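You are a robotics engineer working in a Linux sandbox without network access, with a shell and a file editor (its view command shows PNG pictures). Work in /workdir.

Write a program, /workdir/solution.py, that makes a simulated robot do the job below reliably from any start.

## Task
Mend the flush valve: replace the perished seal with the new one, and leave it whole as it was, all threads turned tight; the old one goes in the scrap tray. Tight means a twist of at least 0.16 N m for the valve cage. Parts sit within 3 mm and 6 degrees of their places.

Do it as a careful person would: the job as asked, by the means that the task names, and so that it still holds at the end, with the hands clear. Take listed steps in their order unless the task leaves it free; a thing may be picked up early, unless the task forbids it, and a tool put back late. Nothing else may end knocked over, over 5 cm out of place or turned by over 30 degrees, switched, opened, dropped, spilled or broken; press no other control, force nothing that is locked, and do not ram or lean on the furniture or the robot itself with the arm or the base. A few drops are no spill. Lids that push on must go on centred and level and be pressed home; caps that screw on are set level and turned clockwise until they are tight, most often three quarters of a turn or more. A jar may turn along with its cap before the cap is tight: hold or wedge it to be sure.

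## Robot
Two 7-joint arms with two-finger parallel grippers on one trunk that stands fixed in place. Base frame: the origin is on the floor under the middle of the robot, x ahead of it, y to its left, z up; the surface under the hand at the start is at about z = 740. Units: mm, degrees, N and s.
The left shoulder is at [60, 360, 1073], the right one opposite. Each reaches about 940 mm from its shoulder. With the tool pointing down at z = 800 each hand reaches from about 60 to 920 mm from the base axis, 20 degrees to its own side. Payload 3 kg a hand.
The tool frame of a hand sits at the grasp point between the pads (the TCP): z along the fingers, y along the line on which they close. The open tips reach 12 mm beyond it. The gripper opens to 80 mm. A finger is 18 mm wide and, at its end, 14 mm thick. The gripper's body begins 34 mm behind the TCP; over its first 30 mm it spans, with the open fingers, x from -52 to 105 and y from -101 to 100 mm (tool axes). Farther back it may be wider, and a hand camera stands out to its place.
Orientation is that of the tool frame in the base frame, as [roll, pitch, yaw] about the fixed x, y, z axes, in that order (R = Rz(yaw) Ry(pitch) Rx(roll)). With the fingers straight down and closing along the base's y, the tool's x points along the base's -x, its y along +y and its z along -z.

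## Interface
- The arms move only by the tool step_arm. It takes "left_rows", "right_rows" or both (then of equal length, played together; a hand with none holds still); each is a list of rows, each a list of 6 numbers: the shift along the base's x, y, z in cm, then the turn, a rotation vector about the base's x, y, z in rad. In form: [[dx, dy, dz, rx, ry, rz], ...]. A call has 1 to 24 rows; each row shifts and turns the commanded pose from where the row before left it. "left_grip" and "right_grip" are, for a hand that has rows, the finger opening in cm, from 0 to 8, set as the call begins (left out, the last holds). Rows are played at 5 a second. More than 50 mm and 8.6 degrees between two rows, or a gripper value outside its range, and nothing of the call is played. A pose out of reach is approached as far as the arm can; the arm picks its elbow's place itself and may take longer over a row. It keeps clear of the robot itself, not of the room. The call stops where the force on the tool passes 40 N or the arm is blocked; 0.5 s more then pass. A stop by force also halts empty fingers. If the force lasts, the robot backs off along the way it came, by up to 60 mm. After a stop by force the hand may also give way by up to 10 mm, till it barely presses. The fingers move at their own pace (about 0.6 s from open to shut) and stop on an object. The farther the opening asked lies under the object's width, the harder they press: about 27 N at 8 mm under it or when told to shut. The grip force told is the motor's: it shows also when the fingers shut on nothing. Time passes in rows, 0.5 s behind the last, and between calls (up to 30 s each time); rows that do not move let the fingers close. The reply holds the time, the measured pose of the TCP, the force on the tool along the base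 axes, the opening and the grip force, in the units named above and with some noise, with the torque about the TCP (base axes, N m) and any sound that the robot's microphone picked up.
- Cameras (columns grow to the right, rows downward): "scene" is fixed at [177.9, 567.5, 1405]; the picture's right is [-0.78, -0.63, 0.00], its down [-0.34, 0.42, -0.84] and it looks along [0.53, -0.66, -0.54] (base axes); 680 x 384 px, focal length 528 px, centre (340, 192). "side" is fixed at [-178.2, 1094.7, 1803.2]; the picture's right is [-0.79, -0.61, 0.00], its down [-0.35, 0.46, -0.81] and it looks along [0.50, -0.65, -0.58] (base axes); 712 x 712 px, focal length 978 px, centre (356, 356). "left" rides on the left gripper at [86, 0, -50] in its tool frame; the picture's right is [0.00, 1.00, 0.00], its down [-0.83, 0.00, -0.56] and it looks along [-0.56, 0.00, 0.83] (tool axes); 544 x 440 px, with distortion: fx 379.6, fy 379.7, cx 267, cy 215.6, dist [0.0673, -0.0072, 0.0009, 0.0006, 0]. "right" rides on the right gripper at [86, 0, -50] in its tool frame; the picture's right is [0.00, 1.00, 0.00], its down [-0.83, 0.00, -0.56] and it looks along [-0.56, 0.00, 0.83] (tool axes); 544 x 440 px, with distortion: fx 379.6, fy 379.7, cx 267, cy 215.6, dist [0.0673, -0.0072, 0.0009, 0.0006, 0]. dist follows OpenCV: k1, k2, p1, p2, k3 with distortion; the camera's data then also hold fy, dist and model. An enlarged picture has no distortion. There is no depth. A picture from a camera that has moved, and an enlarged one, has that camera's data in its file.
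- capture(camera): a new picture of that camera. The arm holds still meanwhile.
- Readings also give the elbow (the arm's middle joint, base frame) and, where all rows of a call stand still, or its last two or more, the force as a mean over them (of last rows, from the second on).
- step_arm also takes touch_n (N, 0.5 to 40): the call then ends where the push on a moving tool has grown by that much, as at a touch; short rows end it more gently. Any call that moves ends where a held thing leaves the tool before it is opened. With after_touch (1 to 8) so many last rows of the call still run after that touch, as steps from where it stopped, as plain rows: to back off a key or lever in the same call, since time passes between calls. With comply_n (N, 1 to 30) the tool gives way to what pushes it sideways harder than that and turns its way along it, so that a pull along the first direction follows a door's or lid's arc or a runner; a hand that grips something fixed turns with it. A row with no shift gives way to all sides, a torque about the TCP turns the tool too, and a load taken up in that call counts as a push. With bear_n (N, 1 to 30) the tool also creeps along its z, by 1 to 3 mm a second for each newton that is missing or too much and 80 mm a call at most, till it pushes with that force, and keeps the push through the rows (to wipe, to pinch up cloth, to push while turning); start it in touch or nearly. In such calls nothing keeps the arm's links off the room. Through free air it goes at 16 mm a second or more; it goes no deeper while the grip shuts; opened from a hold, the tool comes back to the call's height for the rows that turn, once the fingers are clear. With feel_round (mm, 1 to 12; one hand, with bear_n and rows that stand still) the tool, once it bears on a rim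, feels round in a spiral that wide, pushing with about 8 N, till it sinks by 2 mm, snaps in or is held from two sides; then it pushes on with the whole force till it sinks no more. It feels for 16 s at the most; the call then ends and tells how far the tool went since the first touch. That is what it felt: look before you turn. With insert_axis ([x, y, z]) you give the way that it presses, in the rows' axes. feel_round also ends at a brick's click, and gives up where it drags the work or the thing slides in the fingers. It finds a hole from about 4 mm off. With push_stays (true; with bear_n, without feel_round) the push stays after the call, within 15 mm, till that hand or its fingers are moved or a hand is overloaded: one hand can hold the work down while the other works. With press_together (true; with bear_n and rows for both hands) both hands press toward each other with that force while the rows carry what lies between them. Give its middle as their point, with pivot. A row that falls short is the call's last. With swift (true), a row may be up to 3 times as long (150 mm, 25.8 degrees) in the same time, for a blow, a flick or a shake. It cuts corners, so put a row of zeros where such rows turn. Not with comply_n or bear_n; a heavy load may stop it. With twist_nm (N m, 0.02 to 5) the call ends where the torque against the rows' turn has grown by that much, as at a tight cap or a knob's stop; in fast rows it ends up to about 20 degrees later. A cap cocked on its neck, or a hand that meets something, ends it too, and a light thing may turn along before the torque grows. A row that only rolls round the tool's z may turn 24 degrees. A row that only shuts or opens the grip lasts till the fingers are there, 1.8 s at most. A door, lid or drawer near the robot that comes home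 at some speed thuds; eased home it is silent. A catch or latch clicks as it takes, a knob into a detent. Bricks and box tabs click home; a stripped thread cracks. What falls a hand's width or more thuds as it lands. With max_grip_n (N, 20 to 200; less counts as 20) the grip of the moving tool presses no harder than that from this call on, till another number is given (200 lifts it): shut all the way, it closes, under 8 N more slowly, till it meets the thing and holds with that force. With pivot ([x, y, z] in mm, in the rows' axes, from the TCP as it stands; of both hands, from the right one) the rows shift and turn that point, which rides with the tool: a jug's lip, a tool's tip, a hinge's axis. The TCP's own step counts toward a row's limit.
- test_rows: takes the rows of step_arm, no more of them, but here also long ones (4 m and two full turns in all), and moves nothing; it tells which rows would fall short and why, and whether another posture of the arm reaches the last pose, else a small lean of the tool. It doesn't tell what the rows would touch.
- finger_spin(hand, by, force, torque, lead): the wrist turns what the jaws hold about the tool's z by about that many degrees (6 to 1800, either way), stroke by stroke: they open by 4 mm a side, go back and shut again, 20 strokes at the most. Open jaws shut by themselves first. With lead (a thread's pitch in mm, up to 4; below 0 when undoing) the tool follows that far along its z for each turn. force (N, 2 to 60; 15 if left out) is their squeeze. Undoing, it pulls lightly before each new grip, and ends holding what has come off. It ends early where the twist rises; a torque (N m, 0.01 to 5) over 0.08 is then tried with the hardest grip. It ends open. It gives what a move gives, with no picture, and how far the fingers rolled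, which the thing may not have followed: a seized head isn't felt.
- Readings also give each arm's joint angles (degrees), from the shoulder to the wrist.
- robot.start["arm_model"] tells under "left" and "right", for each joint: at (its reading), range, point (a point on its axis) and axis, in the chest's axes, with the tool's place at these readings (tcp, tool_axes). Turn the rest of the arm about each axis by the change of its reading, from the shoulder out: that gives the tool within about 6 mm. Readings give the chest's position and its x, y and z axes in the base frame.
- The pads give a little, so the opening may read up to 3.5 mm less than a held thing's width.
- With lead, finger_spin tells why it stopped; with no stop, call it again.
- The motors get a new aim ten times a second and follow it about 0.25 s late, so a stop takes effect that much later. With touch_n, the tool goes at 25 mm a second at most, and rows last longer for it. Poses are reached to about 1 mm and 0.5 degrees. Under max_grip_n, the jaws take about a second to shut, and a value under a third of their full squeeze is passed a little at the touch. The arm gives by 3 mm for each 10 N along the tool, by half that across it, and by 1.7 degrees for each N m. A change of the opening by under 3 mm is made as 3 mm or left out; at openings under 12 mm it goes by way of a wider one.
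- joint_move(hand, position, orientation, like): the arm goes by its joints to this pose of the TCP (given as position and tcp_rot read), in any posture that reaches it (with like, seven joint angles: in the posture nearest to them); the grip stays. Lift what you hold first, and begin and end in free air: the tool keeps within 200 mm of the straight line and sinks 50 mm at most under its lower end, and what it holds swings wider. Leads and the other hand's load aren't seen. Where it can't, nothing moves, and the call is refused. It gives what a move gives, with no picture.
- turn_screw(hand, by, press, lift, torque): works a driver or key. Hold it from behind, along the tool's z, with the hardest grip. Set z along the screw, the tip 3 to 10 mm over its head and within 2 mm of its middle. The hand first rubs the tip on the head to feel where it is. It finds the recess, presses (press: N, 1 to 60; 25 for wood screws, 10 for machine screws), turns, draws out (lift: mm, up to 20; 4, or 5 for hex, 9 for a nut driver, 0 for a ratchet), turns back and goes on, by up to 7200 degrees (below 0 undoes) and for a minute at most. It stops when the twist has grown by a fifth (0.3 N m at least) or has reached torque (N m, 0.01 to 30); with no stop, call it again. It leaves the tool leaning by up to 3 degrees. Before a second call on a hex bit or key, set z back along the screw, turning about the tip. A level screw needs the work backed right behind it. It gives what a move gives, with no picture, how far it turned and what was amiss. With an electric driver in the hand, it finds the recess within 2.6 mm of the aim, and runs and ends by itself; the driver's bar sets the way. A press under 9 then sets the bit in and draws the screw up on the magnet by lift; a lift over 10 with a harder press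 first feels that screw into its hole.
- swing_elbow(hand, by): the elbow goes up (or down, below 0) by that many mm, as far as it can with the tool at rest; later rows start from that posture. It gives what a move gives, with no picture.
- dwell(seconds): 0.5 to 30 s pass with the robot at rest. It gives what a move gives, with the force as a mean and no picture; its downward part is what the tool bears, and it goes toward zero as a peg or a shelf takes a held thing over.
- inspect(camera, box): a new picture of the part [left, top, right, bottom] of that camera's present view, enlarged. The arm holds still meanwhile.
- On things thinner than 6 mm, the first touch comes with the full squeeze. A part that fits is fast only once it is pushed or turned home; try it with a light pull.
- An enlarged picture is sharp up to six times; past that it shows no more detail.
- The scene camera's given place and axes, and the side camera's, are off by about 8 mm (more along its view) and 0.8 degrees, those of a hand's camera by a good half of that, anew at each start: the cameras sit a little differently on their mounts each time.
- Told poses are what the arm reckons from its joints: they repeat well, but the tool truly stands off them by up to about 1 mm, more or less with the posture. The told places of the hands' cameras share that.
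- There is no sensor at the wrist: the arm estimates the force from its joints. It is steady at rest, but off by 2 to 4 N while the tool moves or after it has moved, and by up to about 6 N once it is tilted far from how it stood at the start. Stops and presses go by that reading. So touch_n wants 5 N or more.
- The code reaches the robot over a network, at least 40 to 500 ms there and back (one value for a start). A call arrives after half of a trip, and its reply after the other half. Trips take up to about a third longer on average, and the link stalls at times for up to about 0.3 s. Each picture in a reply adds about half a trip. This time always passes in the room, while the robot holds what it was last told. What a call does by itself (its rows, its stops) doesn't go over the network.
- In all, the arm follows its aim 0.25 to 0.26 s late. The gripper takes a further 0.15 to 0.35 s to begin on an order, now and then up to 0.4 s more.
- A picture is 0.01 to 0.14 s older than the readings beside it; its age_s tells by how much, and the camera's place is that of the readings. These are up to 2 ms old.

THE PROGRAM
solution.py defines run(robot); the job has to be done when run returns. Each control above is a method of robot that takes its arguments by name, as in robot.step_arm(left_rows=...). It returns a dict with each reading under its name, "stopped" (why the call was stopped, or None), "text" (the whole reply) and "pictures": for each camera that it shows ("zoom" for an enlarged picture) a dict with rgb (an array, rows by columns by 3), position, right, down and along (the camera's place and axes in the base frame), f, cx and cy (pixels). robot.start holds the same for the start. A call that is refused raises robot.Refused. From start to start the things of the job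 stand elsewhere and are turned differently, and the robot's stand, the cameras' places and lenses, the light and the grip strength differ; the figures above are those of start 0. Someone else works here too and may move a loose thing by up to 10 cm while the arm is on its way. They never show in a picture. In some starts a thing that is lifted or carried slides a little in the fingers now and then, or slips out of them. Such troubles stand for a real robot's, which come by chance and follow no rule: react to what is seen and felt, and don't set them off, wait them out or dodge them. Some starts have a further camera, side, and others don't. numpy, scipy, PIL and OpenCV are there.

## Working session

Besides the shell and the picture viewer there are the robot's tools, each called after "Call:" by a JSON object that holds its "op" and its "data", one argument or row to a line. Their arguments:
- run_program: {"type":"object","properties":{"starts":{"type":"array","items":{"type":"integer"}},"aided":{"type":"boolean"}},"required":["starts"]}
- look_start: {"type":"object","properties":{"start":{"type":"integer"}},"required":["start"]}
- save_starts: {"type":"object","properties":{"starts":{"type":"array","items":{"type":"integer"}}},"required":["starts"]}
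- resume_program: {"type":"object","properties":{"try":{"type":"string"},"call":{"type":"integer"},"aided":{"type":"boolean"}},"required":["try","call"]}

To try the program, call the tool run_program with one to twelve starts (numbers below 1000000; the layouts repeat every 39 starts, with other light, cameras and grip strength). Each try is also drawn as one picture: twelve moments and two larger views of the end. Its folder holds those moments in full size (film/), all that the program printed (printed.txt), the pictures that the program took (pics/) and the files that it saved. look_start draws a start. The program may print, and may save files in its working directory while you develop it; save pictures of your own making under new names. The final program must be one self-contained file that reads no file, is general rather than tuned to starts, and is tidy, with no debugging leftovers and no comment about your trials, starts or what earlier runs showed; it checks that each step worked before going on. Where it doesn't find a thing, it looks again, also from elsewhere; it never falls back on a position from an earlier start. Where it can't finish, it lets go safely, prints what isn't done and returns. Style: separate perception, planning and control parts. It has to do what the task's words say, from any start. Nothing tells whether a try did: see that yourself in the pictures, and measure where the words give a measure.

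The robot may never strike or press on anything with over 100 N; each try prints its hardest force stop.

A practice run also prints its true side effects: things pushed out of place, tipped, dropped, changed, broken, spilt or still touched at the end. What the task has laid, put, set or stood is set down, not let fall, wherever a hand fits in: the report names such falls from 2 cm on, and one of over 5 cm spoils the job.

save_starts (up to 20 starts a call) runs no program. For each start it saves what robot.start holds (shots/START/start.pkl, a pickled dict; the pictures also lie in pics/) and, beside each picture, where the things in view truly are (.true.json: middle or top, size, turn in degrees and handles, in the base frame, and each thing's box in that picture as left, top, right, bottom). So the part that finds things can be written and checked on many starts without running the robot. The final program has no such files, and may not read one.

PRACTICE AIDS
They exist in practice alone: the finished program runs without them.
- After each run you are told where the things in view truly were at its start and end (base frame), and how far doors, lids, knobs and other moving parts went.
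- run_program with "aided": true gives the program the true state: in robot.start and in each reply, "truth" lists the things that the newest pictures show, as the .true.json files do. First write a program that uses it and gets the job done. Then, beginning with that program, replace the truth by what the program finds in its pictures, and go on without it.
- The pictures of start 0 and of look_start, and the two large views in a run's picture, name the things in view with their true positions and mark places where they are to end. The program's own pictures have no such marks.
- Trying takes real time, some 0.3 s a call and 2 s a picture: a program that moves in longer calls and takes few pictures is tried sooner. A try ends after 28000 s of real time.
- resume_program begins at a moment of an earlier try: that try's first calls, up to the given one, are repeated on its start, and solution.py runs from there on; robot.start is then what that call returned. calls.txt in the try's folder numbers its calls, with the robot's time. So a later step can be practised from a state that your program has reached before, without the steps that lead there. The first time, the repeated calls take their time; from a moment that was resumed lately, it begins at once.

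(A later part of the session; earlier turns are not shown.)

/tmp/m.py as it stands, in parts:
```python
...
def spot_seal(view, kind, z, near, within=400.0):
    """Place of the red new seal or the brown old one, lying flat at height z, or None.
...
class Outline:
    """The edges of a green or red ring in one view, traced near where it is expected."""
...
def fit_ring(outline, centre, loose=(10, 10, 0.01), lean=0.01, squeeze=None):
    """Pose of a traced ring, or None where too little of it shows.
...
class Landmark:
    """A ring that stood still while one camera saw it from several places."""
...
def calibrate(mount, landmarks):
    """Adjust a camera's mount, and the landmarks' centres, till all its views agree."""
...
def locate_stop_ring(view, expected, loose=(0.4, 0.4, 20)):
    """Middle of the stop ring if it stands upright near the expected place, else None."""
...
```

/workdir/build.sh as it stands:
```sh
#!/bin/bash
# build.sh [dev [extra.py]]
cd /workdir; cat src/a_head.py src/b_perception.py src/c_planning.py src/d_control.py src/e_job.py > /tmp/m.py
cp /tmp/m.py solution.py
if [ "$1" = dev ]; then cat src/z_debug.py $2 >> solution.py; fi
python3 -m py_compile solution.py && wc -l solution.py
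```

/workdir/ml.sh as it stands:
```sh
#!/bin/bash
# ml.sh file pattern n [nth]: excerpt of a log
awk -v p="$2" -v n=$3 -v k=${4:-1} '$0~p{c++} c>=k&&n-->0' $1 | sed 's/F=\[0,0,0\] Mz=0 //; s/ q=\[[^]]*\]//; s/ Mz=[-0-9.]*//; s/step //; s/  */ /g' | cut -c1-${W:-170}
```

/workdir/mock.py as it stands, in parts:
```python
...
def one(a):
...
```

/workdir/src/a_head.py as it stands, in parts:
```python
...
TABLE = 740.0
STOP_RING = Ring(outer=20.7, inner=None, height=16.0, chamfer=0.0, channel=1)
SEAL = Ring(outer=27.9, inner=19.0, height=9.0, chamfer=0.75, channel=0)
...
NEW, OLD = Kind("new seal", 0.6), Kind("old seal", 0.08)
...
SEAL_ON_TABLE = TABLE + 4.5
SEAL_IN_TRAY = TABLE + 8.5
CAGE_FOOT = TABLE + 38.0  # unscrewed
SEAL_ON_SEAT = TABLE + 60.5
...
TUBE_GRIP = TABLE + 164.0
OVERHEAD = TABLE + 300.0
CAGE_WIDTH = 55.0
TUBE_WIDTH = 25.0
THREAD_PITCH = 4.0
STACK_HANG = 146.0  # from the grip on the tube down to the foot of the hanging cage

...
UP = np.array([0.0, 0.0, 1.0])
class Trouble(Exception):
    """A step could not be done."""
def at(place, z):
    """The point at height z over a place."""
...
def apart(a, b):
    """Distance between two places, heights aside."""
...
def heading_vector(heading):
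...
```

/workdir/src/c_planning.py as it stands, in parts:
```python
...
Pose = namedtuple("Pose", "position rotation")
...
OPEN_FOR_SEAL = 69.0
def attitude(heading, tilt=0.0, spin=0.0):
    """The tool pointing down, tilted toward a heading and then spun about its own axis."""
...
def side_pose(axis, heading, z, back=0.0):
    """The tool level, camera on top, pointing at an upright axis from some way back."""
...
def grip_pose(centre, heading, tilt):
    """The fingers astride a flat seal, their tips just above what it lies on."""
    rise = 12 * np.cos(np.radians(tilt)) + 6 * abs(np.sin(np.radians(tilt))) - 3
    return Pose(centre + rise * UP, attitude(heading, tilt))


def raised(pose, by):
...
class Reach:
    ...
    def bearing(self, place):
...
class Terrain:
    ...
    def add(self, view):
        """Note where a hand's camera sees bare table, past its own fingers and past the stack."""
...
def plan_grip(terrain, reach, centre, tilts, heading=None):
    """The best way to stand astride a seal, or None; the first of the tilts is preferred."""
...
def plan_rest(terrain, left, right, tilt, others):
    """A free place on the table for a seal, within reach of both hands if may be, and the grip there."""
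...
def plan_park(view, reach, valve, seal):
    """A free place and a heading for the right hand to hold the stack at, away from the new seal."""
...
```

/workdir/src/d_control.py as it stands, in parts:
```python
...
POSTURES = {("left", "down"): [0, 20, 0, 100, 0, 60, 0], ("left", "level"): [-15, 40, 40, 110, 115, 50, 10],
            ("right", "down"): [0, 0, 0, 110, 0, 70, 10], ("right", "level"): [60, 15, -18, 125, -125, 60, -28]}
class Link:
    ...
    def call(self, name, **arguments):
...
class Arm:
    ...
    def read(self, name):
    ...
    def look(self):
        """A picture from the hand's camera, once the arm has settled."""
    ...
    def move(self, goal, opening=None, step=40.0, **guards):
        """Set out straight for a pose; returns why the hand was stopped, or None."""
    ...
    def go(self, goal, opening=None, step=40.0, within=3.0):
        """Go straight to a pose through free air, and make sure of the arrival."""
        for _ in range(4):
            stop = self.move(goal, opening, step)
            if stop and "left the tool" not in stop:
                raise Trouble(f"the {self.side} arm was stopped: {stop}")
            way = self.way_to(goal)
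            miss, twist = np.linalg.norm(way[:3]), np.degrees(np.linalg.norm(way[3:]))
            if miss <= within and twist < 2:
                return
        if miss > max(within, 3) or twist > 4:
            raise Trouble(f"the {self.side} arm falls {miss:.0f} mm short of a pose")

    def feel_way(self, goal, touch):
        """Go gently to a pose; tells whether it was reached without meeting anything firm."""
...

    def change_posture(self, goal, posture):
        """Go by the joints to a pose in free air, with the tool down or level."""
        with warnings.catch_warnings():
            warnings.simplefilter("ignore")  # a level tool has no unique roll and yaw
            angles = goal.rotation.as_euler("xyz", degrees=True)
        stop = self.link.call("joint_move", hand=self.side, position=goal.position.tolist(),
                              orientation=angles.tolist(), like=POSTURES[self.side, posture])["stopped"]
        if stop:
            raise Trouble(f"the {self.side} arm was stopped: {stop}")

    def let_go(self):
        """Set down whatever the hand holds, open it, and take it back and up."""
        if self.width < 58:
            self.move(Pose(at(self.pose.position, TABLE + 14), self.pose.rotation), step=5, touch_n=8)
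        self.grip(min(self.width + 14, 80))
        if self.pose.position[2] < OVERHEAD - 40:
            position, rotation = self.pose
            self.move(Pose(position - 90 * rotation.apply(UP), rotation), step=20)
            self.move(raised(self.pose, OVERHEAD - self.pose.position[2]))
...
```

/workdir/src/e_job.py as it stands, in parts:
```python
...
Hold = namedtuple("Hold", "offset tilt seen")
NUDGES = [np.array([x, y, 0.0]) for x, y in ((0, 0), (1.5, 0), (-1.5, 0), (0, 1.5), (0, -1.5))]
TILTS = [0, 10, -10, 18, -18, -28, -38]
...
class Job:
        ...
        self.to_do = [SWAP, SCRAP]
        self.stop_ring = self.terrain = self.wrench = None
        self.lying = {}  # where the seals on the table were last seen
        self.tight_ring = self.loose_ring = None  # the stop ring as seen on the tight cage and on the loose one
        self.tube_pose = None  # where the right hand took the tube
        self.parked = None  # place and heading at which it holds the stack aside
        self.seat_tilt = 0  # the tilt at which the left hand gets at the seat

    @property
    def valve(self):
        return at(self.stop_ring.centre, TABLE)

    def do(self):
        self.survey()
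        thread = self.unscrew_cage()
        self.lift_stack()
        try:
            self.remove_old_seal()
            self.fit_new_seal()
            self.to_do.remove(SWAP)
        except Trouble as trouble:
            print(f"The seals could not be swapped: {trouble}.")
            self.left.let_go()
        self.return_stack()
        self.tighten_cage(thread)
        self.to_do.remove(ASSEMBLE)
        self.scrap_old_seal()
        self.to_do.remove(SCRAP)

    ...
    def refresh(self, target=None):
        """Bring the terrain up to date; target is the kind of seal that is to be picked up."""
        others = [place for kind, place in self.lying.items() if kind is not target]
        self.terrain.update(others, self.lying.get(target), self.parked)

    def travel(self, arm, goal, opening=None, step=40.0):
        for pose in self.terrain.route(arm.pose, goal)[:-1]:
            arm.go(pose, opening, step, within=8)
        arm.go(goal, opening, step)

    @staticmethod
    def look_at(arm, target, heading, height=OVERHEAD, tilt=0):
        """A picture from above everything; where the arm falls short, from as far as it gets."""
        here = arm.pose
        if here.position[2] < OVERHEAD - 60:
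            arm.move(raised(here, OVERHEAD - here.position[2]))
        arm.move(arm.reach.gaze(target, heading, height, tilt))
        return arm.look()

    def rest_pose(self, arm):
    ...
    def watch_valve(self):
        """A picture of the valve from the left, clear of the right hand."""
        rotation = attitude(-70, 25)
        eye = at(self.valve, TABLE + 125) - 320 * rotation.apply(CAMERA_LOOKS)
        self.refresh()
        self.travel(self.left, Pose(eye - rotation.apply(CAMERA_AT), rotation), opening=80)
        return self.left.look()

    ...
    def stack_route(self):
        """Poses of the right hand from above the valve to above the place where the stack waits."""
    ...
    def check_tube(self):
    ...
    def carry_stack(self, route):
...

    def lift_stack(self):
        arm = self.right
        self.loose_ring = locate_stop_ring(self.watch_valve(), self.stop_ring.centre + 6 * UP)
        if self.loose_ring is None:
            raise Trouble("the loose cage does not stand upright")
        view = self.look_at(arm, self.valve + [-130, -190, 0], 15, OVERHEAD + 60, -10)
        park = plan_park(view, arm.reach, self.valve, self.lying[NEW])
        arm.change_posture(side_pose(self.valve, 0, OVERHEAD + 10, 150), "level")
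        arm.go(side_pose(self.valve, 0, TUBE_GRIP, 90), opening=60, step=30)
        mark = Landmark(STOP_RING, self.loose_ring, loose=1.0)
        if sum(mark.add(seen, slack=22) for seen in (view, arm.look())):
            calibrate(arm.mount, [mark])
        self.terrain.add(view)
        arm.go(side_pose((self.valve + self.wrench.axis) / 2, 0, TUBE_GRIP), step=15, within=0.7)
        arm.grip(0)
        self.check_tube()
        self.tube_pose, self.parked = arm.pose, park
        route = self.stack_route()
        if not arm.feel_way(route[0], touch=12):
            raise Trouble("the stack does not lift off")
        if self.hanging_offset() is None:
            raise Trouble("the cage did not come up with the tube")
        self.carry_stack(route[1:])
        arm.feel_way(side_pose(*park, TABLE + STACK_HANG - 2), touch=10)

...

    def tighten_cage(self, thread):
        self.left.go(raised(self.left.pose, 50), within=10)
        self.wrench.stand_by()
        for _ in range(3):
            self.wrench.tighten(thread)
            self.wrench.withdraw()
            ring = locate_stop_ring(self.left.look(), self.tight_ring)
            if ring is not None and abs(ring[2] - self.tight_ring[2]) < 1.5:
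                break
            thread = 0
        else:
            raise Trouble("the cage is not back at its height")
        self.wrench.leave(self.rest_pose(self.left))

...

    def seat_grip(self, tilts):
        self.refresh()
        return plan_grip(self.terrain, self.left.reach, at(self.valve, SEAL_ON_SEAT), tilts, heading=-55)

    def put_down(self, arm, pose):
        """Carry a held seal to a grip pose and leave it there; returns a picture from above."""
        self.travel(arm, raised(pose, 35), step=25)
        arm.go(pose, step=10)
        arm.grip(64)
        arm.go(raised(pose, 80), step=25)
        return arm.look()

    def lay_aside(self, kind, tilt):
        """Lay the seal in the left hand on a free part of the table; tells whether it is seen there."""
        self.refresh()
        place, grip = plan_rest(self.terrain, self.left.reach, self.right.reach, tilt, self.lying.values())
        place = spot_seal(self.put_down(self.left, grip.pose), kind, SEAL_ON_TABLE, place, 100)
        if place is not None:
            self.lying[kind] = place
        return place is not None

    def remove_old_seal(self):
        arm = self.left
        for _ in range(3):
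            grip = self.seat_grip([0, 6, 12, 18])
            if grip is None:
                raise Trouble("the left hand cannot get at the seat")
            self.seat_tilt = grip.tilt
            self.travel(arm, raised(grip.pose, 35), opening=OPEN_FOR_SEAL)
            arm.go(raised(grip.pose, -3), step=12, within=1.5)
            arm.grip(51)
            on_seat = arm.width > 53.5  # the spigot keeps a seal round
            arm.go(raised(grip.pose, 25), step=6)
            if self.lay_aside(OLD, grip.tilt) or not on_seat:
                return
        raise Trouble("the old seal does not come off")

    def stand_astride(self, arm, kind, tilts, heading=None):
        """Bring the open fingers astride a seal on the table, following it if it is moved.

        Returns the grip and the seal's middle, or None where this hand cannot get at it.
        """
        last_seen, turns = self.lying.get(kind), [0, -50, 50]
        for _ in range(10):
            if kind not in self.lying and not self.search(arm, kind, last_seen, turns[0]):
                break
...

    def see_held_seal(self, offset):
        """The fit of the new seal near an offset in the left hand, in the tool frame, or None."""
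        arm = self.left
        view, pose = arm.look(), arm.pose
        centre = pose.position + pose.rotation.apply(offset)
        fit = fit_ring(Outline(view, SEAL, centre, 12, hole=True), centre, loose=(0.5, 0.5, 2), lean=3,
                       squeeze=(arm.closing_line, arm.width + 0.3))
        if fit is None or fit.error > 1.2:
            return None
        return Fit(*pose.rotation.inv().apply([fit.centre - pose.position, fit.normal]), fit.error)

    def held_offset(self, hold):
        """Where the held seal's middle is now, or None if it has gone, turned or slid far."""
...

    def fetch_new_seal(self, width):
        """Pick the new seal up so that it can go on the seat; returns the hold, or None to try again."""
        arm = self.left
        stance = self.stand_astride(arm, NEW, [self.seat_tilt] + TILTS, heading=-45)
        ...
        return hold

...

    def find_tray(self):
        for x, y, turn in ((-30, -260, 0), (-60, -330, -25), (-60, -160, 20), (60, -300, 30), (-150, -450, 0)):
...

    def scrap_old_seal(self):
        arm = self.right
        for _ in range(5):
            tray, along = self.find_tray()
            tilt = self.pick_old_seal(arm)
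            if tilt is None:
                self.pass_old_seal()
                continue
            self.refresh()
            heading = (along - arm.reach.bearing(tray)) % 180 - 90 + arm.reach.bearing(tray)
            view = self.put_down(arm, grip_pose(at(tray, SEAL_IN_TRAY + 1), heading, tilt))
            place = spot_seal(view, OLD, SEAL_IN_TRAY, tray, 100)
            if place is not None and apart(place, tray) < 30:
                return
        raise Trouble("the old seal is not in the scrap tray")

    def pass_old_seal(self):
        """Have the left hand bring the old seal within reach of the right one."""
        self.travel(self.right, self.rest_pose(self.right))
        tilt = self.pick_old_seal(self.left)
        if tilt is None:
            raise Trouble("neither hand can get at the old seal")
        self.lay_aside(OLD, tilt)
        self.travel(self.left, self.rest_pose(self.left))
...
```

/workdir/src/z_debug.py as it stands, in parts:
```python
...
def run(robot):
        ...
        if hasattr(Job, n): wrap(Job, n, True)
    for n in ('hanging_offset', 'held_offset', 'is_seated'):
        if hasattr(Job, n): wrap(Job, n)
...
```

```bash
cd /workdir && cp -r src /tmp/src_018 && python3 - <<'E'
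import re
def sub(path, old, new):
    s = open(path).read()
    assert s.count(old) == 1, (path, old[:60], s.count(old))
    open(path, 'w').write(s.replace(old, new))

sub('src/c_planning.py', "abs(np.sin(np.radians(tilt))) - 3", "abs(np.sin(np.radians(tilt))) - 3.8")

sub('src/d_control.py', '''        for _ in range(4):
            stop = self.move(goal, opening, step)
''', '''        force = self.read("force")
        for _ in range(4):
            stop = self.move(goal, opening, step)
''')
sub('src/d_control.py', '''            if miss <= within and twist < 2:
                return
        if miss''', '''            if miss <= within and twist < 2 or np.linalg.norm(self.read("force") - force) > 14:
                break
        if miss''')
sub('src/d_control.py', '''    def change_posture(self, goal, posture):
        """Go by the joints to a pose in free air, with the tool down or level."""
        with warnings.catch_warnings():
            warnings.simplefilter("ignore")  # a level tool has no unique roll and yaw
            angles = goal.rotation.as_euler("xyz", degrees=True)
        stop = self.link.call("joint_move", hand=self.side, position=goal.position.tolist(),
                              orientation=angles.tolist(), like=POSTURES[self.side, posture])["stopped"]
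        if stop:
            raise Trouble(f"the {self.side} arm was stopped: {stop}")
''', '''    def change_posture(self, goal, posture):
        """Go by the joints to a pose in free air, or to one a little higher, with the tool down or level."""
        with warnings.catch_warnings():
            warnings.simplefilter("ignore")  # a level tool has no unique roll and yaw
            angles = goal.rotation.as_euler("xyz", degrees=True).tolist()
        outward = heading_vector(self.reach.bearing(goal.position))
        for out, up in ((0, 0), (40, 30), (80, 60), (0, 90), (140, 100), (-60, 60)):
            with suppress(Trouble):
                stop = self.link.call("joint_move", hand=self.side, orientation=angles,
                                      position=(goal.position + out * outward + up * UP).tolist(),
                                      like=POSTURES[self.side, posture])["stopped"]
                break
        else:
            raise Trouble(f"the {self.side} arm finds no way to hold its tool {posture}")
        if stop:
            raise Trouble(f"the {self.side} arm was stopped: {stop}")
        self.go(goal, within=30)
''')

J = 'src/e_job.py'
sub(J, "rotation = attitude(-70, 25)", "rotation = attitude(-91, 28)")
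s = open(J).read()
a = s.index("    def lift_stack(self):"); b = s.index("    def tighten_cage(self, thread):")
s = s[:a] + '''    def take_tube(self):
        self.right.go(side_pose((self.valve + self.wrench.axis) / 2, 0, TUBE_GRIP), step=15, within=0.8)
        self.right.grip(0)
        self.check_tube()
        self.tube_pose = self.right.pose

    def lift_stack(self):
        arm = self.right
        self.loose_ring = locate_stop_ring(self.watch_valve(), self.stop_ring.centre + 6 * UP)
        if self.loose_ring is None:
            raise Trouble("the loose cage does not stand upright")
        view = self.look_at(arm, self.valve + [-130, -190, 0], 15, OVERHEAD + 60, -10)
        park = plan_park(view, arm.reach, self.valve, self.lying[NEW])
        arm.change_posture(side_pose(self.valve, 0, OVERHEAD + 10, 130), "level")
        arm.go(side_pose(self.valve, 0, TUBE_GRIP, 90), opening=60, step=30)
        mark = Landmark(STOP_RING, self.loose_ring, loose=1.0)
        if sum(mark.add(seen, slack=22) for seen in (view, arm.look())):
            calibrate(arm.mount, [mark])
        self.terrain.add(view)
        self.take_tube()
        self.parked = park
        route = self.stack_route()
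        if not arm.feel_way(route[0], touch=12):
            raise Trouble("the stack does not lift off")
        self.carry_stack(route[1:])
        arm.feel_way(side_pose(*park, TABLE + STACK_HANG - 2), touch=10)

    def stack_slide(self):
        """How far the stack that hangs over the valve has slid, along the fingers and upward."""
        position = self.right.pose.position
        expected = self.loose_ring + [position[0] - self.tube_pose.position[0], 0, position[2] - STACK_HANG - CAGE_FOOT]
        ring = locate_stop_ring(self.left.look(), expected, loose=(12, 0.3, 12))
        return np.zeros(3) if ring is None else (ring - expected) * [1, 0, 1]

    def return_stack(self):
        arm = self.right
        self.watch_valve()
        route = self.stack_route()
        self.carry_stack(route[::-1])
        for nudge in NUDGES:
            down = Pose(self.tube_pose.position - self.stack_slide() + nudge - UP, route[0].rotation)
            above = Pose(at(down.position, route[0].position[2]), down.rotation)
            arm.go(above, step=10, within=0.8)
            if arm.feel_way(down, touch=8):
                arm.grip(60)
                arm.go(side_pose(self.valve, 0, TUBE_GRIP, 90), step=20)
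                ring = locate_stop_ring(self.left.look(), self.loose_ring)
                if ring is not None and ring[2] < self.loose_ring[2] + 2.5:
                    break
                self.take_tube()
            arm.feel_way(above, touch=15)
        else:
            raise Trouble("the stack does not go back on the valve")
        self.parked = None
        arm.go(side_pose(self.valve, 0, OVERHEAD + 10, 130), opening=80)
        arm.change_posture(self.rest_pose(arm), "down")

''' + s[b:]
a = s.index("    def seat_grip(self, tilts):"); b = s.index("    def stand_astride(")
s = s[:a] + '''    def seat_grip(self, tilts):
        self.refresh()
        return plan_grip(self.terrain, self.left.reach, self.seat, tilts, heading=-55)

    def look_at_seat(self):
        grip = self.seat_grip([self.seat_tilt])
        self.travel(self.left, raised(grip.pose, 70), opening=OPEN_FOR_SEAL)
        return self.left.look()

    @staticmethod
    def pinch(arm):
        """Close on a soft seal till the opening really is about the wanted one."""
        arm.grip(SEAL_PINCH)
        if arm.width > SEAL_PINCH + 1.2 and arm.read("grasp_force") < 5:
            arm.grip(2 * SEAL_PINCH - arm.width - 1)

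    @staticmethod
    def holds(arm, kind):
        """Whether a seal shows between the fingers."""
        place = arm.pose.position - 9 * UP
        return spot_seal(arm.look(), kind, place[2], place, 12) is not None

    def put_down(self, arm, pose):
        """Carry a held seal to a grip pose and leave it there, unless something is in the way; tells which."""
        self.travel(arm, raised(pose, 30), step=25)
        arm.feel_way(raised(pose, 1), touch=8)
        room = arm.pose.position[2] < pose.position[2] + 12
        if room:
            arm.grip(64)
        arm.go(raised(pose, 80), step=25)
        return room

    def lay_aside(self, kind, tilt):
        """Lay the seal in the left hand on a free part of the table; tells whether it is seen there."""
        self.refresh()
        place, grip = plan_rest(self.terrain, self.left.reach, self.right.reach, tilt, self.lying.values())
        if not self.put_down(self.left, grip.pose):
            raise Trouble("something lies where the table was free")
        place = spot_seal(self.left.look(), kind, SEAL_ON_TABLE, place, 100)
        if place is not None:
            self.lying[kind] = place
        return place is not None

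    def remove_old_seal(self):
        arm = self.left
        for _ in range(3):
            grip = self.seat_grip([0, 6, 12, 18])
            if grip is None:
                raise Trouble("the left hand cannot get at the seat")
            self.seat_tilt = grip.tilt
            self.look_at_seat()
            arm.go(raised(grip.pose, -2), step=12, within=1.5)
            self.pinch(arm)
            on_seat = arm.width > 53.5  # the spigot keeps a seal round
            arm.go(raised(grip.pose, 25), step=6)
            self.holds(arm, OLD)
            if self.lay_aside(OLD, grip.tilt) or not on_seat:
                self.look_at_seat()
                return
        raise Trouble("the old seal does not come off")

''' + s[b:]
a = s.index("    @staticmethod\n    def pinch(arm, width):"); b = s.index("    def see_held_seal(")
s = s[:a] + s[b:]
a = s.index("    def fetch_new_seal("); b = s.index("    def find_tray(")
s = s[:a] + '''    def fetch_new_seal(self):
        """Pick the new seal up so that it can go on the seat; returns the hold, or None to try again."""
        arm = self.left
        stance = self.stand_astride(arm, NEW, [self.seat_tilt] + TILTS, heading=-45)
        if stance is None:
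            raise Trouble("the left hand cannot get at the new seal")
        grip, centre = stance
        pose = arm.pose
        offset = pose.rotation.inv().apply(centre - pose.position) * [1, 0, 1]
        self.pinch(arm)
        hold = Hold(offset, grip.tilt, self.see_held_seal(offset))
        arm.go(raised(arm.pose, 35), step=8, within=6)
        if hold.seen is None or self.held_offset(hold) is None:
            self.put_down(arm, pose)
            self.lying[NEW] = centre
            return None
        if abs(grip.tilt) > 20 or self.seat_grip([grip.tilt]) is None:
            self.lay_aside(NEW, grip.tilt)
            return None
        return hold

    def lower_on_seat(self, hold):
        """Bring the held seal down on the spigot; tells whether it was still held right for that."""
        arm = self.left
        rotation = self.seat_grip([hold.tilt]).pose.rotation
        self.travel(arm, Pose(self.seat + 24 * UP - rotation.apply(hold.offset), rotation), step=25)
        offset = self.held_offset(hold)
        if offset is None:
            return False
        down = Pose(self.seat - rotation.apply(offset), rotation)
        arm.go(raised(down, 10), step=6, within=0.8)
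        for _ in range(3):
            arm.move(down, step=2, touch_n=6)
            if arm.pose.position[2] < down.position[2] + 7:
                return True
        arm.go(raised(down, 24), step=6)
        return False

    def is_seated(self, view):
        fit = fit_ring(Outline(view, SEAL, self.seat, 14), self.seat)
        return fit is not None and fit.error < 0.7 and apart(fit.centre, self.seat) < 2

    def fit_new_seal(self):
        arm = self.left
        for _ in range(7):
            hold = self.fetch_new_seal()
            if hold is None:
                continue
            if not self.lower_on_seat(hold):
                self.lay_aside(NEW, hold.tilt)
                continue
            arm.grip(62)
            arm.go(raised(arm.pose, 70), step=20)
            if self.is_seated(arm.look()):
                return
        raise Trouble("the new seal does not go on its seat")

    def pick_old_seal(self, arm):
        """Lift the old seal off the table; returns the hand's tilt, or None where it cannot get at it."""
        stance = self.stand_astride(arm, OLD, TILTS)
        if stance is None:
            return None
        self.pinch(arm)
        arm.go(raised(arm.pose, 35), step=8, within=6)
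        self.holds(arm, OLD)
        return stance[0].tilt

''' + s[b:]
a = s.index("    def scrap_old_seal("); b = s.index("    def pass_old_seal(")
s = s[:a] + '''    def scrap_old_seal(self):
        arm = self.right
        tray, along = self.find_tray()
        for _ in range(5):
            tilt = self.pick_old_seal(arm)
            if tilt is None:
                self.pass_old_seal()
                continue
            for _ in range(3):
                self.refresh()
                heading = (along - arm.reach.bearing(tray)) % 180 - 90 + arm.reach.bearing(tray)
                if self.put_down(arm, grip_pose(at(tray, SEAL_IN_TRAY), heading, tilt)):
                    break
                tray, along = self.find_tray()
            else:
                raise Trouble("there is no room in the scrap tray")
            place = spot_seal(arm.look(), OLD, SEAL_IN_TRAY, tray, 100)
            tray, along = self.find_tray()
            if place is not None and apart(place, tray) < 50:
                return
        raise Trouble("the old seal is not in the scrap tray")

''' + s[b:]
s = s.replace('''    def do(self):''', '''    @property
    def seat(self):
        return at(self.stop_ring.centre, SEAL_ON_SEAT)

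    def do(self):''')
open(J, 'w').write(s)
sub('src/a_head.py', "TUBE_WIDTH = 25.0\n", "TUBE_WIDTH = 25.0\nSEAL_PINCH = 51.0  # holds a seal and leaves it nearly round\n")
sub('src/z_debug.py', "('hanging_offset', 'held_offset', 'is_seated')", "('stack_slide', 'held_offset', 'is_seated', 'put_down')")
E
./build.sh dev && export OMP_NUM_THREADS=1 OPENBLAS_NUM_THREADS=1 && time python3 mock.py 0 7 12 21 23 13 33 29 2>&1 | tail -20
```

```text
1408 solution.py
0 OK 213c 358s  
7 OK 211c 355s  
12 OK 213c 357s  
21 OK 217c 364s  
23 OK 217c 362s  
13 OK 213c 360s  
33 OK 213c 358s  
29 OK 211c 354s  
real	1m40.832s
user	3m2.000s
sys	0m8.794s
```

```bash
cd /workdir && python3 - <<'E'
p='src/d_control.py'; s=open(p).read()
s=s.replace('''            raise Trouble(f"the {self.side} arm was stopped: {stop}")
        self.go(goal, within=30)
''','''            raise Trouble(f"the {self.side} arm was stopped: {stop}")
''')
open(p,'w').write(s)
E
./build.sh dev
```

```text
1407 solution.py
```

Call:
{"op": "run_program", "data": {
  "starts": [62,85,90,91,96,107,99,111],
  "aided": true
}}

```text
start 62: the program ran to its end; ended at 441 s after 221 calls; force stops 0; side effects: none; picture: runs/020_start62/film.png
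truly, at the start (base frame, mm): new seal middle [743.0, -89.0, 744.0], turned 0.0 degrees; lift tube middle [610.0, -20.0, 856.0], turned -90.0 degrees; stop ring middle [610.0, -20.0, 874.0], turned -90.0 degrees; flush button middle [610.0, -20.0, 916.0], turned -90.0 degrees; valve cage middle [610.0, -20.0, 819.0], turned -90.0 degrees; perished seal middle [610.0, -20.0, 800.0], turned -90.0 degrees; scrap tray top [585.0, -290.0, 744.0], turned -90.0 degrees; scrap tray middle [585.0, -290.0, 752.0], turned -90.0 degrees
truly, at the end (base frame, mm): new seal middle [743.0, -89.0, 744.0], turned 0.0 degrees; lift tube middle [610.0, -20.0, 856.0], turned -89.0 degrees; stop ring middle [610.0, -20.0, 874.0], turned -68.0 degrees; flush button middle [610.0, -20.0, 916.0], turned -89.0 degrees; valve cage middle [610.0, -20.0, 819.0], turned -66.0 degrees; perished seal middle [610.0, -20.0, 800.0], turned -90.0 degrees; scrap tray top [585.0, -290.0, 744.0], turned -90.0 degrees; scrap tray middle [585.0, -290.0, 752.0], turned -90.0 degrees; leaflet middle [921.0, 65.0, 873.0], turned -93.0 degrees
The seals could not be swapped: the old seal does not come off.
Stopped: the old seal was not found.
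Not done: replace the seal; lay the old seal in the scrap tray.

start 85: the program ran to its end; ended at 398 s after 225 calls; force stops 0; side effects: none; picture: runs/020_start85/film.png
truly, at the start (base frame, mm): new seal middle [770.0, 97.0, 744.0], turned 94.0 degrees; lift tube middle [760.0, -70.0, 856.0], turned -90.0 degrees; stop ring middle [760.0, -70.0, 874.0], turned -90.0 degrees; flush button middle [760.0, -70.0, 916.0], turned -90.0 degrees; valve cage middle [760.0, -70.0, 819.0], turned -90.0 degrees; perished seal middle [760.0, -70.0, 800.0], turned -90.0 degrees; scrap tray top [735.0, -340.0, 744.0], turned -90.0 degrees; scrap tray middle [735.0, -340.0, 752.0], turned -90.0 degrees
truly, at the end (base frame, mm): new seal middle [760.0, -70.0, 800.0], turned 81.0 degrees; lift tube middle [759.0, -70.0, 856.0], turned -90.0 degrees; stop ring middle [760.0, -70.0, 874.0], turned -64.0 degrees; flush button middle [759.0, -70.0, 916.0], turned -90.0 degrees; valve cage middle [760.0, -70.0, 819.0], turned -64.0 degrees; perished seal middle [739.0, -342.0, 748.0], turned -109.0 degrees; scrap tray top [735.0, -340.0, 744.0], turned -90.0 degrees; scrap tray middle [735.0, -340.0, 752.0], turned -90.0 degrees
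truly, parts that move: tool box lid turns from 0 (shut) to 105 (open) degrees: -0 at the start, -0 to -0 on the way, -0 at the end
The valve is mended.

start 90: the program ran to its end; ended at 26 s after 21 calls; force stops 0; side effects: none; picture: runs/020_start90/film.png
truly, at the start (base frame, mm): new seal middle [818.0, 306.0, 744.0], turned 74.0 degrees; lift tube middle [810.0, 130.0, 856.0], turned -90.0 degrees; stop ring middle [810.0, 130.0, 874.0], turned -90.0 degrees; flush button middle [810.0, 130.0, 916.0], turned -90.0 degrees; valve cage middle [810.0, 130.0, 819.0], turned -90.0 degrees; perished seal middle [810.0, 130.0, 800.0], turned -90.0 degrees; scrap tray top [785.0, -140.0, 744.0], turned -90.0 degrees; scrap tray middle [785.0, -140.0, 752.0], turned -90.0 degrees
truly, at the end (base frame, mm): new seal middle [818.0, 306.0, 744.0], turned 74.0 degrees; lift tube middle [810.0, 130.0, 856.0], turned -90.0 degrees; stop ring middle [810.0, 130.0, 874.0], turned -90.0 degrees; flush button middle [810.0, 130.0, 916.0], turned -90.0 degrees; valve cage middle [810.0, 130.0, 819.0], turned -90.0 degrees; perished seal middle [810.0, 130.0, 800.0], turned -90.0 degrees; scrap tray top [785.0, -140.0, 744.0], turned -90.0 degrees; leaflet middle [1021.0, 110.0, 873.0], turned -89.0 degrees; scrap tray middle [785.0, -140.0, 752.0], turned -90.0 degrees
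Stopped: the stop ring does not show from close by.
Not done: replace the seal; lay the old seal in the scrap tray.

start 91: the program ran to its end; ended at 448 s after 209 calls; force stops 0; side effects: none; picture: runs/020_start91/film.png
truly, at the start (base frame, mm): new seal middle [608.0, 23.0, 744.0], turned -54.0 degrees; lift tube middle [760.0, 80.0, 856.0], turned -90.0 degrees; stop ring middle [760.0, 80.0, 874.0], turned -90.0 degrees; flush button middle [760.0, 80.0, 916.0], turned -90.0 degrees; valve cage middle [760.0, 80.0, 819.0], turned -90.0 degrees; perished seal middle [760.0, 80.0, 800.0], turned -90.0 degrees; scrap tray top [735.0, -190.0, 744.0], turned -90.0 degrees
truly, at the end (base frame, mm): new seal middle [760.0, 80.0, 800.0], turned -72.0 degrees; lift tube middle [760.0, 80.0, 856.0], turned -90.0 degrees; stop ring middle [761.0, 80.0, 874.0], turned -65.0 degrees; flush button middle [760.0, 80.0, 916.0], turned -90.0 degrees; valve cage middle [760.0, 80.0, 819.0], turned -64.0 degrees; perished seal middle [736.0, -192.0, 748.0], turned -117.0 degrees; scrap tray top [735.0, -190.0, 744.0], turned -90.0 degrees; scrap tray middle [735.0, -190.0, 752.0], turned -90.0 degrees
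truly, parts that move: tool box lid turns from 0 (shut) to 105 (open) degrees: -0 at the start, -0 to -0 on the way, -0 at the end
The valve is mended.

start 96: the program ran to its end; ended at 384 s after 174 calls; force stops 1, the hardest at 45 N; side effects: none; picture: runs/020_start96/film.png
truly, at the start (base frame, mm): new seal middle [487.0, 0.0, 744.0], turned -53.0 degrees; lift tube middle [660.0, 30.0, 856.0], turned -90.0 degrees; stop ring middle [660.0, 30.0, 874.0], turned -90.0 degrees; flush button middle [660.0, 30.0, 916.0], turned -90.0 degrees; valve cage middle [660.0, 30.0, 819.0], turned -90.0 degrees; perished seal middle [660.0, 30.0, 800.0], turned -90.0 degrees; scrap tray top [635.0, -240.0, 744.0], turned -90.0 degrees; scrap tray middle [635.0, -240.0, 752.0], turned -90.0 degrees; leaflet middle [866.0, 43.0, 873.0], turned -74.0 degrees
truly, at the end (base frame, mm): new seal middle [487.0, 0.0, 744.0], turned -53.0 degrees; lift tube middle [659.0, 30.0, 856.0], turned -90.0 degrees; stop ring middle [660.0, 30.0, 874.0], turned -77.0 degrees; flush button middle [660.0, 30.0, 916.0], turned -90.0 degrees; valve cage middle [660.0, 30.0, 819.0], turned -75.0 degrees; perished seal middle [660.0, 31.0, 800.0], turned -96.0 degrees; scrap tray top [635.0, -240.0, 744.0], turned -90.0 degrees; leaflet middle [866.0, 43.0, 873.0], turned -74.0 degrees; scrap tray middle [635.0, -240.0, 752.0], turned -90.0 degrees
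The seals could not be swapped: the left arm was stopped: stopped in row 2 (left hand): the force on the tool passed its limit at 45 N (the readings are from after the stop); the commanded pose is now the measured one.
Stopped: the old seal was not found.
Not done: replace the seal; lay the old seal in the scrap tray.

start 107: the program ran to its end; ended at 428 s after 213 calls; force stops 2, the hardest at 46 N; side effects: none; picture: runs/020_start107/film.png
truly, at the start (base frame, mm): new seal middle [847.0, 101.0, 744.0], turned 92.0 degrees; lift tube middle [760.0, -20.0, 856.0], turned -90.0 degrees; stop ring middle [760.0, -20.0, 874.0], turned -90.0 degrees; flush button middle [760.0, -20.0, 916.0], turned -90.0 degrees; valve cage middle [760.0, -20.0, 819.0], turned -90.0 degrees; perished seal middle [760.0, -20.0, 800.0], turned -90.0 degrees; scrap tray top [735.0, -290.0, 744.0], turned -90.0 degrees; scrap tray middle [735.0, -290.0, 752.0], turned -90.0 degrees
truly, at the end (base frame, mm): new seal middle [847.0, 100.0, 744.0], turned 92.0 degrees; lift tube middle [760.0, -20.0, 854.0], turned -90.0 degrees; stop ring middle [760.0, -20.0, 874.0], turned -65.0 degrees; flush button middle [761.0, -20.0, 914.0], turned -91.0 degrees; valve cage middle [760.0, -20.0, 819.0], turned -65.0 degrees; perished seal middle [575.0, 34.0, 744.0], turned -77.0 degrees; scrap tray top [735.0, -290.0, 744.0], turned -90.0 degrees; scrap tray middle [735.0, -290.0, 752.0], turned -90.0 degrees
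The seals could not be swapped: the left arm was stopped: stopped in row 6 (left hand): the force on the tool passed its limit at 40 N (the readings are from after the stop); the commanded pose is now the measured one.
Stopped: the right arm was stopped: stopped in row 5 (right hand): the force on the tool passed its limit at 46 N (the readings are from after the stop); the commanded pose is now the measured one.
Not done: replace the seal; lay the old seal in the scrap tray.

start 99: the program ran to its end; ended at 454 s after 215 calls; force stops 0; side effects: none; picture: runs/020_start99/film.png
truly, at the start (base frame, mm): new seal middle [750.0, 131.0, 744.0], turned 101.0 degrees; lift tube middle [660.0, 130.0, 856.0], turned -90.0 degrees; stop ring middle [660.0, 130.0, 874.0], turned -90.0 degrees; flush button middle [660.0, 130.0, 916.0], turned -90.0 degrees; valve cage middle [660.0, 130.0, 819.0], turned -90.0 degrees; perished seal middle [660.0, 130.0, 800.0], turned -90.0 degrees; scrap tray top [635.0, -140.0, 744.0], turned -90.0 degrees; scrap tray middle [635.0, -140.0, 752.0], turned -90.0 degrees
truly, at the end (base frame, mm): new seal middle [660.0, 130.0, 800.0], turned -140.0 degrees; lift tube middle [661.0, 130.0, 856.0], turned -90.0 degrees; stop ring middle [660.0, 130.0, 874.0], turned -65.0 degrees; flush button middle [661.0, 130.0, 916.0], turned -90.0 degrees; valve cage middle [660.0, 130.0, 819.0], turned -59.0 degrees; perished seal middle [638.0, -142.0, 748.0], turned -100.0 degrees; scrap tray top [635.0, -140.0, 744.0], turned -90.0 degrees; scrap tray middle [635.0, -140.0, 752.0], turned -90.0 degrees
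truly, parts that move: tool box lid turns from 0 (shut) to 105 (open) degrees: -0 at the start, -0 to -0 on the way, -0 at the end
The valve is mended.

start 111: the program ran to its end; ended at 434 s after 231 calls; force stops 0; side effects: none; picture: runs/020_start111/film.png
truly, at the start (base frame, mm): new seal middle [566.0, 180.0, 744.0], turned -110.0 degrees; lift tube middle [660.0, -70.0, 856.0], turned -90.0 degrees; stop ring middle [660.0, -70.0, 874.0], turned -90.0 degrees; flush button middle [660.0, -70.0, 916.0], turned -90.0 degrees; valve cage middle [660.0, -70.0, 819.0], turned -90.0 degrees; perished seal middle [660.0, -70.0, 800.0], turned -90.0 degrees; scrap tray top [635.0, -340.0, 744.0], turned -90.0 degrees; scrap tray middle [635.0, -340.0, 752.0], turned -90.0 degrees
truly, at the end (base frame, mm): new seal middle [660.0, -69.0, 800.0], turned -120.0 degrees; lift tube middle [660.0, -70.0, 856.0], turned -88.0 degrees; stop ring middle [660.0, -70.0, 874.0], turned -64.0 degrees; flush button middle [660.0, -70.0, 916.0], turned -89.0 degrees; valve cage middle [660.0, -70.0, 819.0], turned -56.0 degrees; perished seal middle [637.0, -341.0, 748.0], turned -116.0 degrees; scrap tray top [635.0, -340.0, 744.0], turned -90.0 degrees; scrap tray middle [635.0, -340.0, 752.0], turned -90.0 degrees
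truly, parts that move: tool box lid turns from 0 (shut) to 105 (open) degrees: -0 at the start, -0 to -0 on the way, -0 at the end
The valve is mended.
```

```bash
cd /workdir; echo "#### 62"; W=230 ./ml.sh runs/020_start62/log.txt "== remove_old_seal" 30; echo "#### 90"; W=190 ./ml.sh runs/020_start90/log.txt "== survey" 32
```

```text
#### 62
== remove_old_seal (call 83, t=175.9)
 -> plan_grip: G[609.92 -20.53 808.7 ]h-55t0
 -> plan_grip: G[609.92 -20.53 808.7 ]h-55t0
[84] 178.2 l n6 g69.0 p=[609.0,-20.8,878.2] h=-54.8 tl=0.2 F=[0.1,1.5,-0.3] w=68.8/0.1 liftube[500,-191,836]y-105t0
[86] 179.5 capt l n0 p=[610.0,-20.4,878.6] h=-54.8 tl=0.0 F=[-0.4,1.6,-0.7] w=68.8/0.1 liftube[500,-190,836]y-105t0 flubutt[500,-189,896]y-105t0
[87] 182.0 l n6 p=[609.9,-20.2,806.6] h=-54.8 tl=0.1 F=[0.8,1.9,0.3] w=68.8/0.0 liftube[500,-190,837]y-105t0 flubutt[500,-189,897]y-105t0
[88] 184.0 l n1 g51.0 p=[610.0,-20.1,806.5] h=-54.8 tl=0.1 F=[1.0,1.9,-0.1] w=55.1/21.5 liftube[500,-190,836]y-105t0 flubutt[500,-190,896]y-105t0 perseal[610,-20,801]y-90t0
[89] 185.2 l n5 p=[610.5,-21.3,820.8] h=-54.8 tl=0.2 F=[-0.1,2.8,-1.0] w=49.4/1.4 stopped in row 3 (left hand): the held thing left the tool; the commanded pose is now the measured one perseal[611,-21,812]y-90t1
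[90] 186.6 l n3 p=[610.3,-20.6,834.1] h=-54.8 tl=0.1 F=[0.5,2.3,-1.5] w=50.5/0.1 perseal[610,-20,800]y-90t0
[92] 187.8 capt l n0 p=[610.0,-20.2,833.8] h=-54.8 tl=0.0 F=[0.4,2.5,-1.8] w=50.5/0.0 
 -> spot_seal: None
== lay_aside (call 92, t=187.8)
 -> plan_grip: None
 -> plan_grip: None
 -> plan_grip: G[464.92 9.47 752.7 ]h-86t0
 -> plan_rest: ([464.92 9.47 744.5 ],G[464.92 9.47 752.7 ]h-86t0)
[93] 190.1 l n4 p=[609.9,-19.9,914.5] h=-54.8 tl=0.0 F=[1.0,1.4,-1.3] w=50.5/0.0 
[94] 192.3 l n6 p=[464.3,9.3,915.3] h=-85.9 tl=0.0 F=[3.2,1.0,-0.4] w=50.5/0.1 flubutt[500,-189,896]y-105t0
[95] 194.5 l n6 p=[465.5,9.7,782.7] h=-85.8 tl=0.1 F=[3.4,1.8,1.7] w=50.5/0.1 liftube[500,-190,837]y-105t0 flubutt[500,-189,897]y-105t0
[96] 196.9 l n8 p=[464.5,8.7,754.1] h=-85.8 tl=0.1 F=[1.0,0.1,0.2] w=50.5/0.1 liftube[500,-190,836]y-105t0 flubutt[500,-190,896]y-105t0
[97] 198.2 l n1 g64.0 p=[464.4,8.8,754.2] h=-85.8 tl=0.1 F=[0.9,0.4,0.1] w=63.6/0.0 
[98] 199.8 l n4 p=[465.2,9.9,832.8] h=-85.8 tl=0.0 F=[1.8,1.7,-1.6] w=63.6/0.1 
 -> put_down: True
[100] 201.2 capt l n0 p=[465.2,9.9,832.4] h=-85.8 tl=0.1 F=[1.7,1.7,-1.7] w=63.6/0.1 
 -> spot_seal: None
 -> lay_aside: False
 -> plan_grip: G[609.92 -20.53 808.7 ]h-55t0
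 -> plan_grip: G[609.92 -20.53 808.7 ]h-55t0
[101] 203.3 l n3 g69.0 p=[464.7,10.4,915.0] h=-85.8 tl=0.0 F=[-0.6,1.8,-2.0] w=68.6/0.0 
[102] 204.9 l n4 g69.0 p=[610.7,-21.1,914.9] h=-54.7 tl=0.4 F=[2.4,0.8,0.7] w=68.6/0.2 flubutt[500,-189,896]y-105t0
#### 90
== survey (call 0, t=0)
 -> rank_stop_rings: ([811.48 130.55 874. ])
[1] 2.1 l n5 p=[687.8,215.4,1120.7] h=-10.0 tl=15.0 F=[2.2,-0.3,-0.3] w=80.1/0.0 newseal[818,306,744]y74t0 liftube[810,130,856]y-90t0 storing[810,130,874]y-90t0 flubutt[810,130,916]y-90t0 va
[3] 3.3 capt l n0 p=[687.9,215.6,1120.4] h=-10.0 tl=15.1 F=[1.9,-0.3,-0.4] w=80.1/0.0 
[4] 5.6 l n6 p=[767.7,179.0,1040.1] h=-52.0 tl=0.1 F=[-0.4,1.0,0.6] w=80.1/0.0 lealeaf[1021,110,873]y-89t0
[6] 6.8 capt l n0 p=[767.7,179.1,1040.0] h=-52.0 tl=0.2 F=[0.3,1.6,-0.3] w=80.1/0.1 
 -> fit_ring: F[813.9 126.25 872.79]lean0.0e0.66
 -> fit_ring: F[810.92 124.28 871.82]lean0.0e0.32
 -> calibrate: [ 3.04 -1.83 -3.64][0.23 0.1 0.12] [810.65 130.31 873.93]x2
== measure_valve (call 6, t=6.8)
[7] 9.2 l n6 g80.0 p=[807.3,131.2,993.3] h=-97.3 tl=4.0 F=[-0.8,1.8,-0.1] w=80.1/0.0 
[8] 10.7 l n4 p=[807.5,131.2,923.6] h=-97.1 tl=4.0 F=[0.6,-0.7,-0.1] w=80.1/0.0 
[10] 11.9 capt l n0 p=[807.5,131.0,924.0] h=-97.1 tl=4.0 F=[0.4,-0.6,0.0] w=80.1/0.1 
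 -> fit_ring: F[809.61 123.81 864.2 ]lean0.0e1.55
[11] 14.8 l n8 p=[807.8,130.9,924.1] h=-36.6 tl=4.0 F=[1.0,0.4,-0.9] w=80.1/0.0 
[13] 15.9 capt l n0 p=[807.6,131.0,924.0] h=-36.6 tl=4.0 F=[2.7,-0.1,0.9] w=80.1/0.1 
 -> fit_ring: F[811.31 130.59 874.05]lean0.0e0.54
[14] 18.7 l n8 p=[807.2,131.2,923.6] h=23.0 tl=4.0 F=[1.0,0.9,-0.6] w=80.1/0.1 
[16] 19.9 capt l n0 p=[807.2,131.2,923.9] h=22.9 tl=4.0 F=[1.1,1.1,-0.3] w=80.1/0.0 
 -> fit_ring: None
[17] 21.5 l n2 p=[807.3,131.1,994.5] h=22.9 tl=4.0 F=[-0.2,0.4,0.9] w=80.1/0.0 
[18] 22.5 l n1 g80.0 p=[807.4,131.0,994.2] h=22.9 tl=4.0 F=[0.0,0.5,0.9] w=80.1/0.1 
[19] 24.2 l n5 p=[801.8,132.8,1083.8] h=23.0 tl=4.0 F=[0.2,0.9,-1.0] w=80.1/0.0 
[20] 25.3 l n2 p=[801.3,132.5,1040.5] h=22.9 tl=4.0 F=[0.7,0.7,0.6] w=80.1/0.0 
[21] 26.2 r n1 g80.0 p=[546.3,-135.3,1112.2] h=-0.0 tl=0.1 F=[-1.2,0.2,-0.7] w=80.1/0.1 
```

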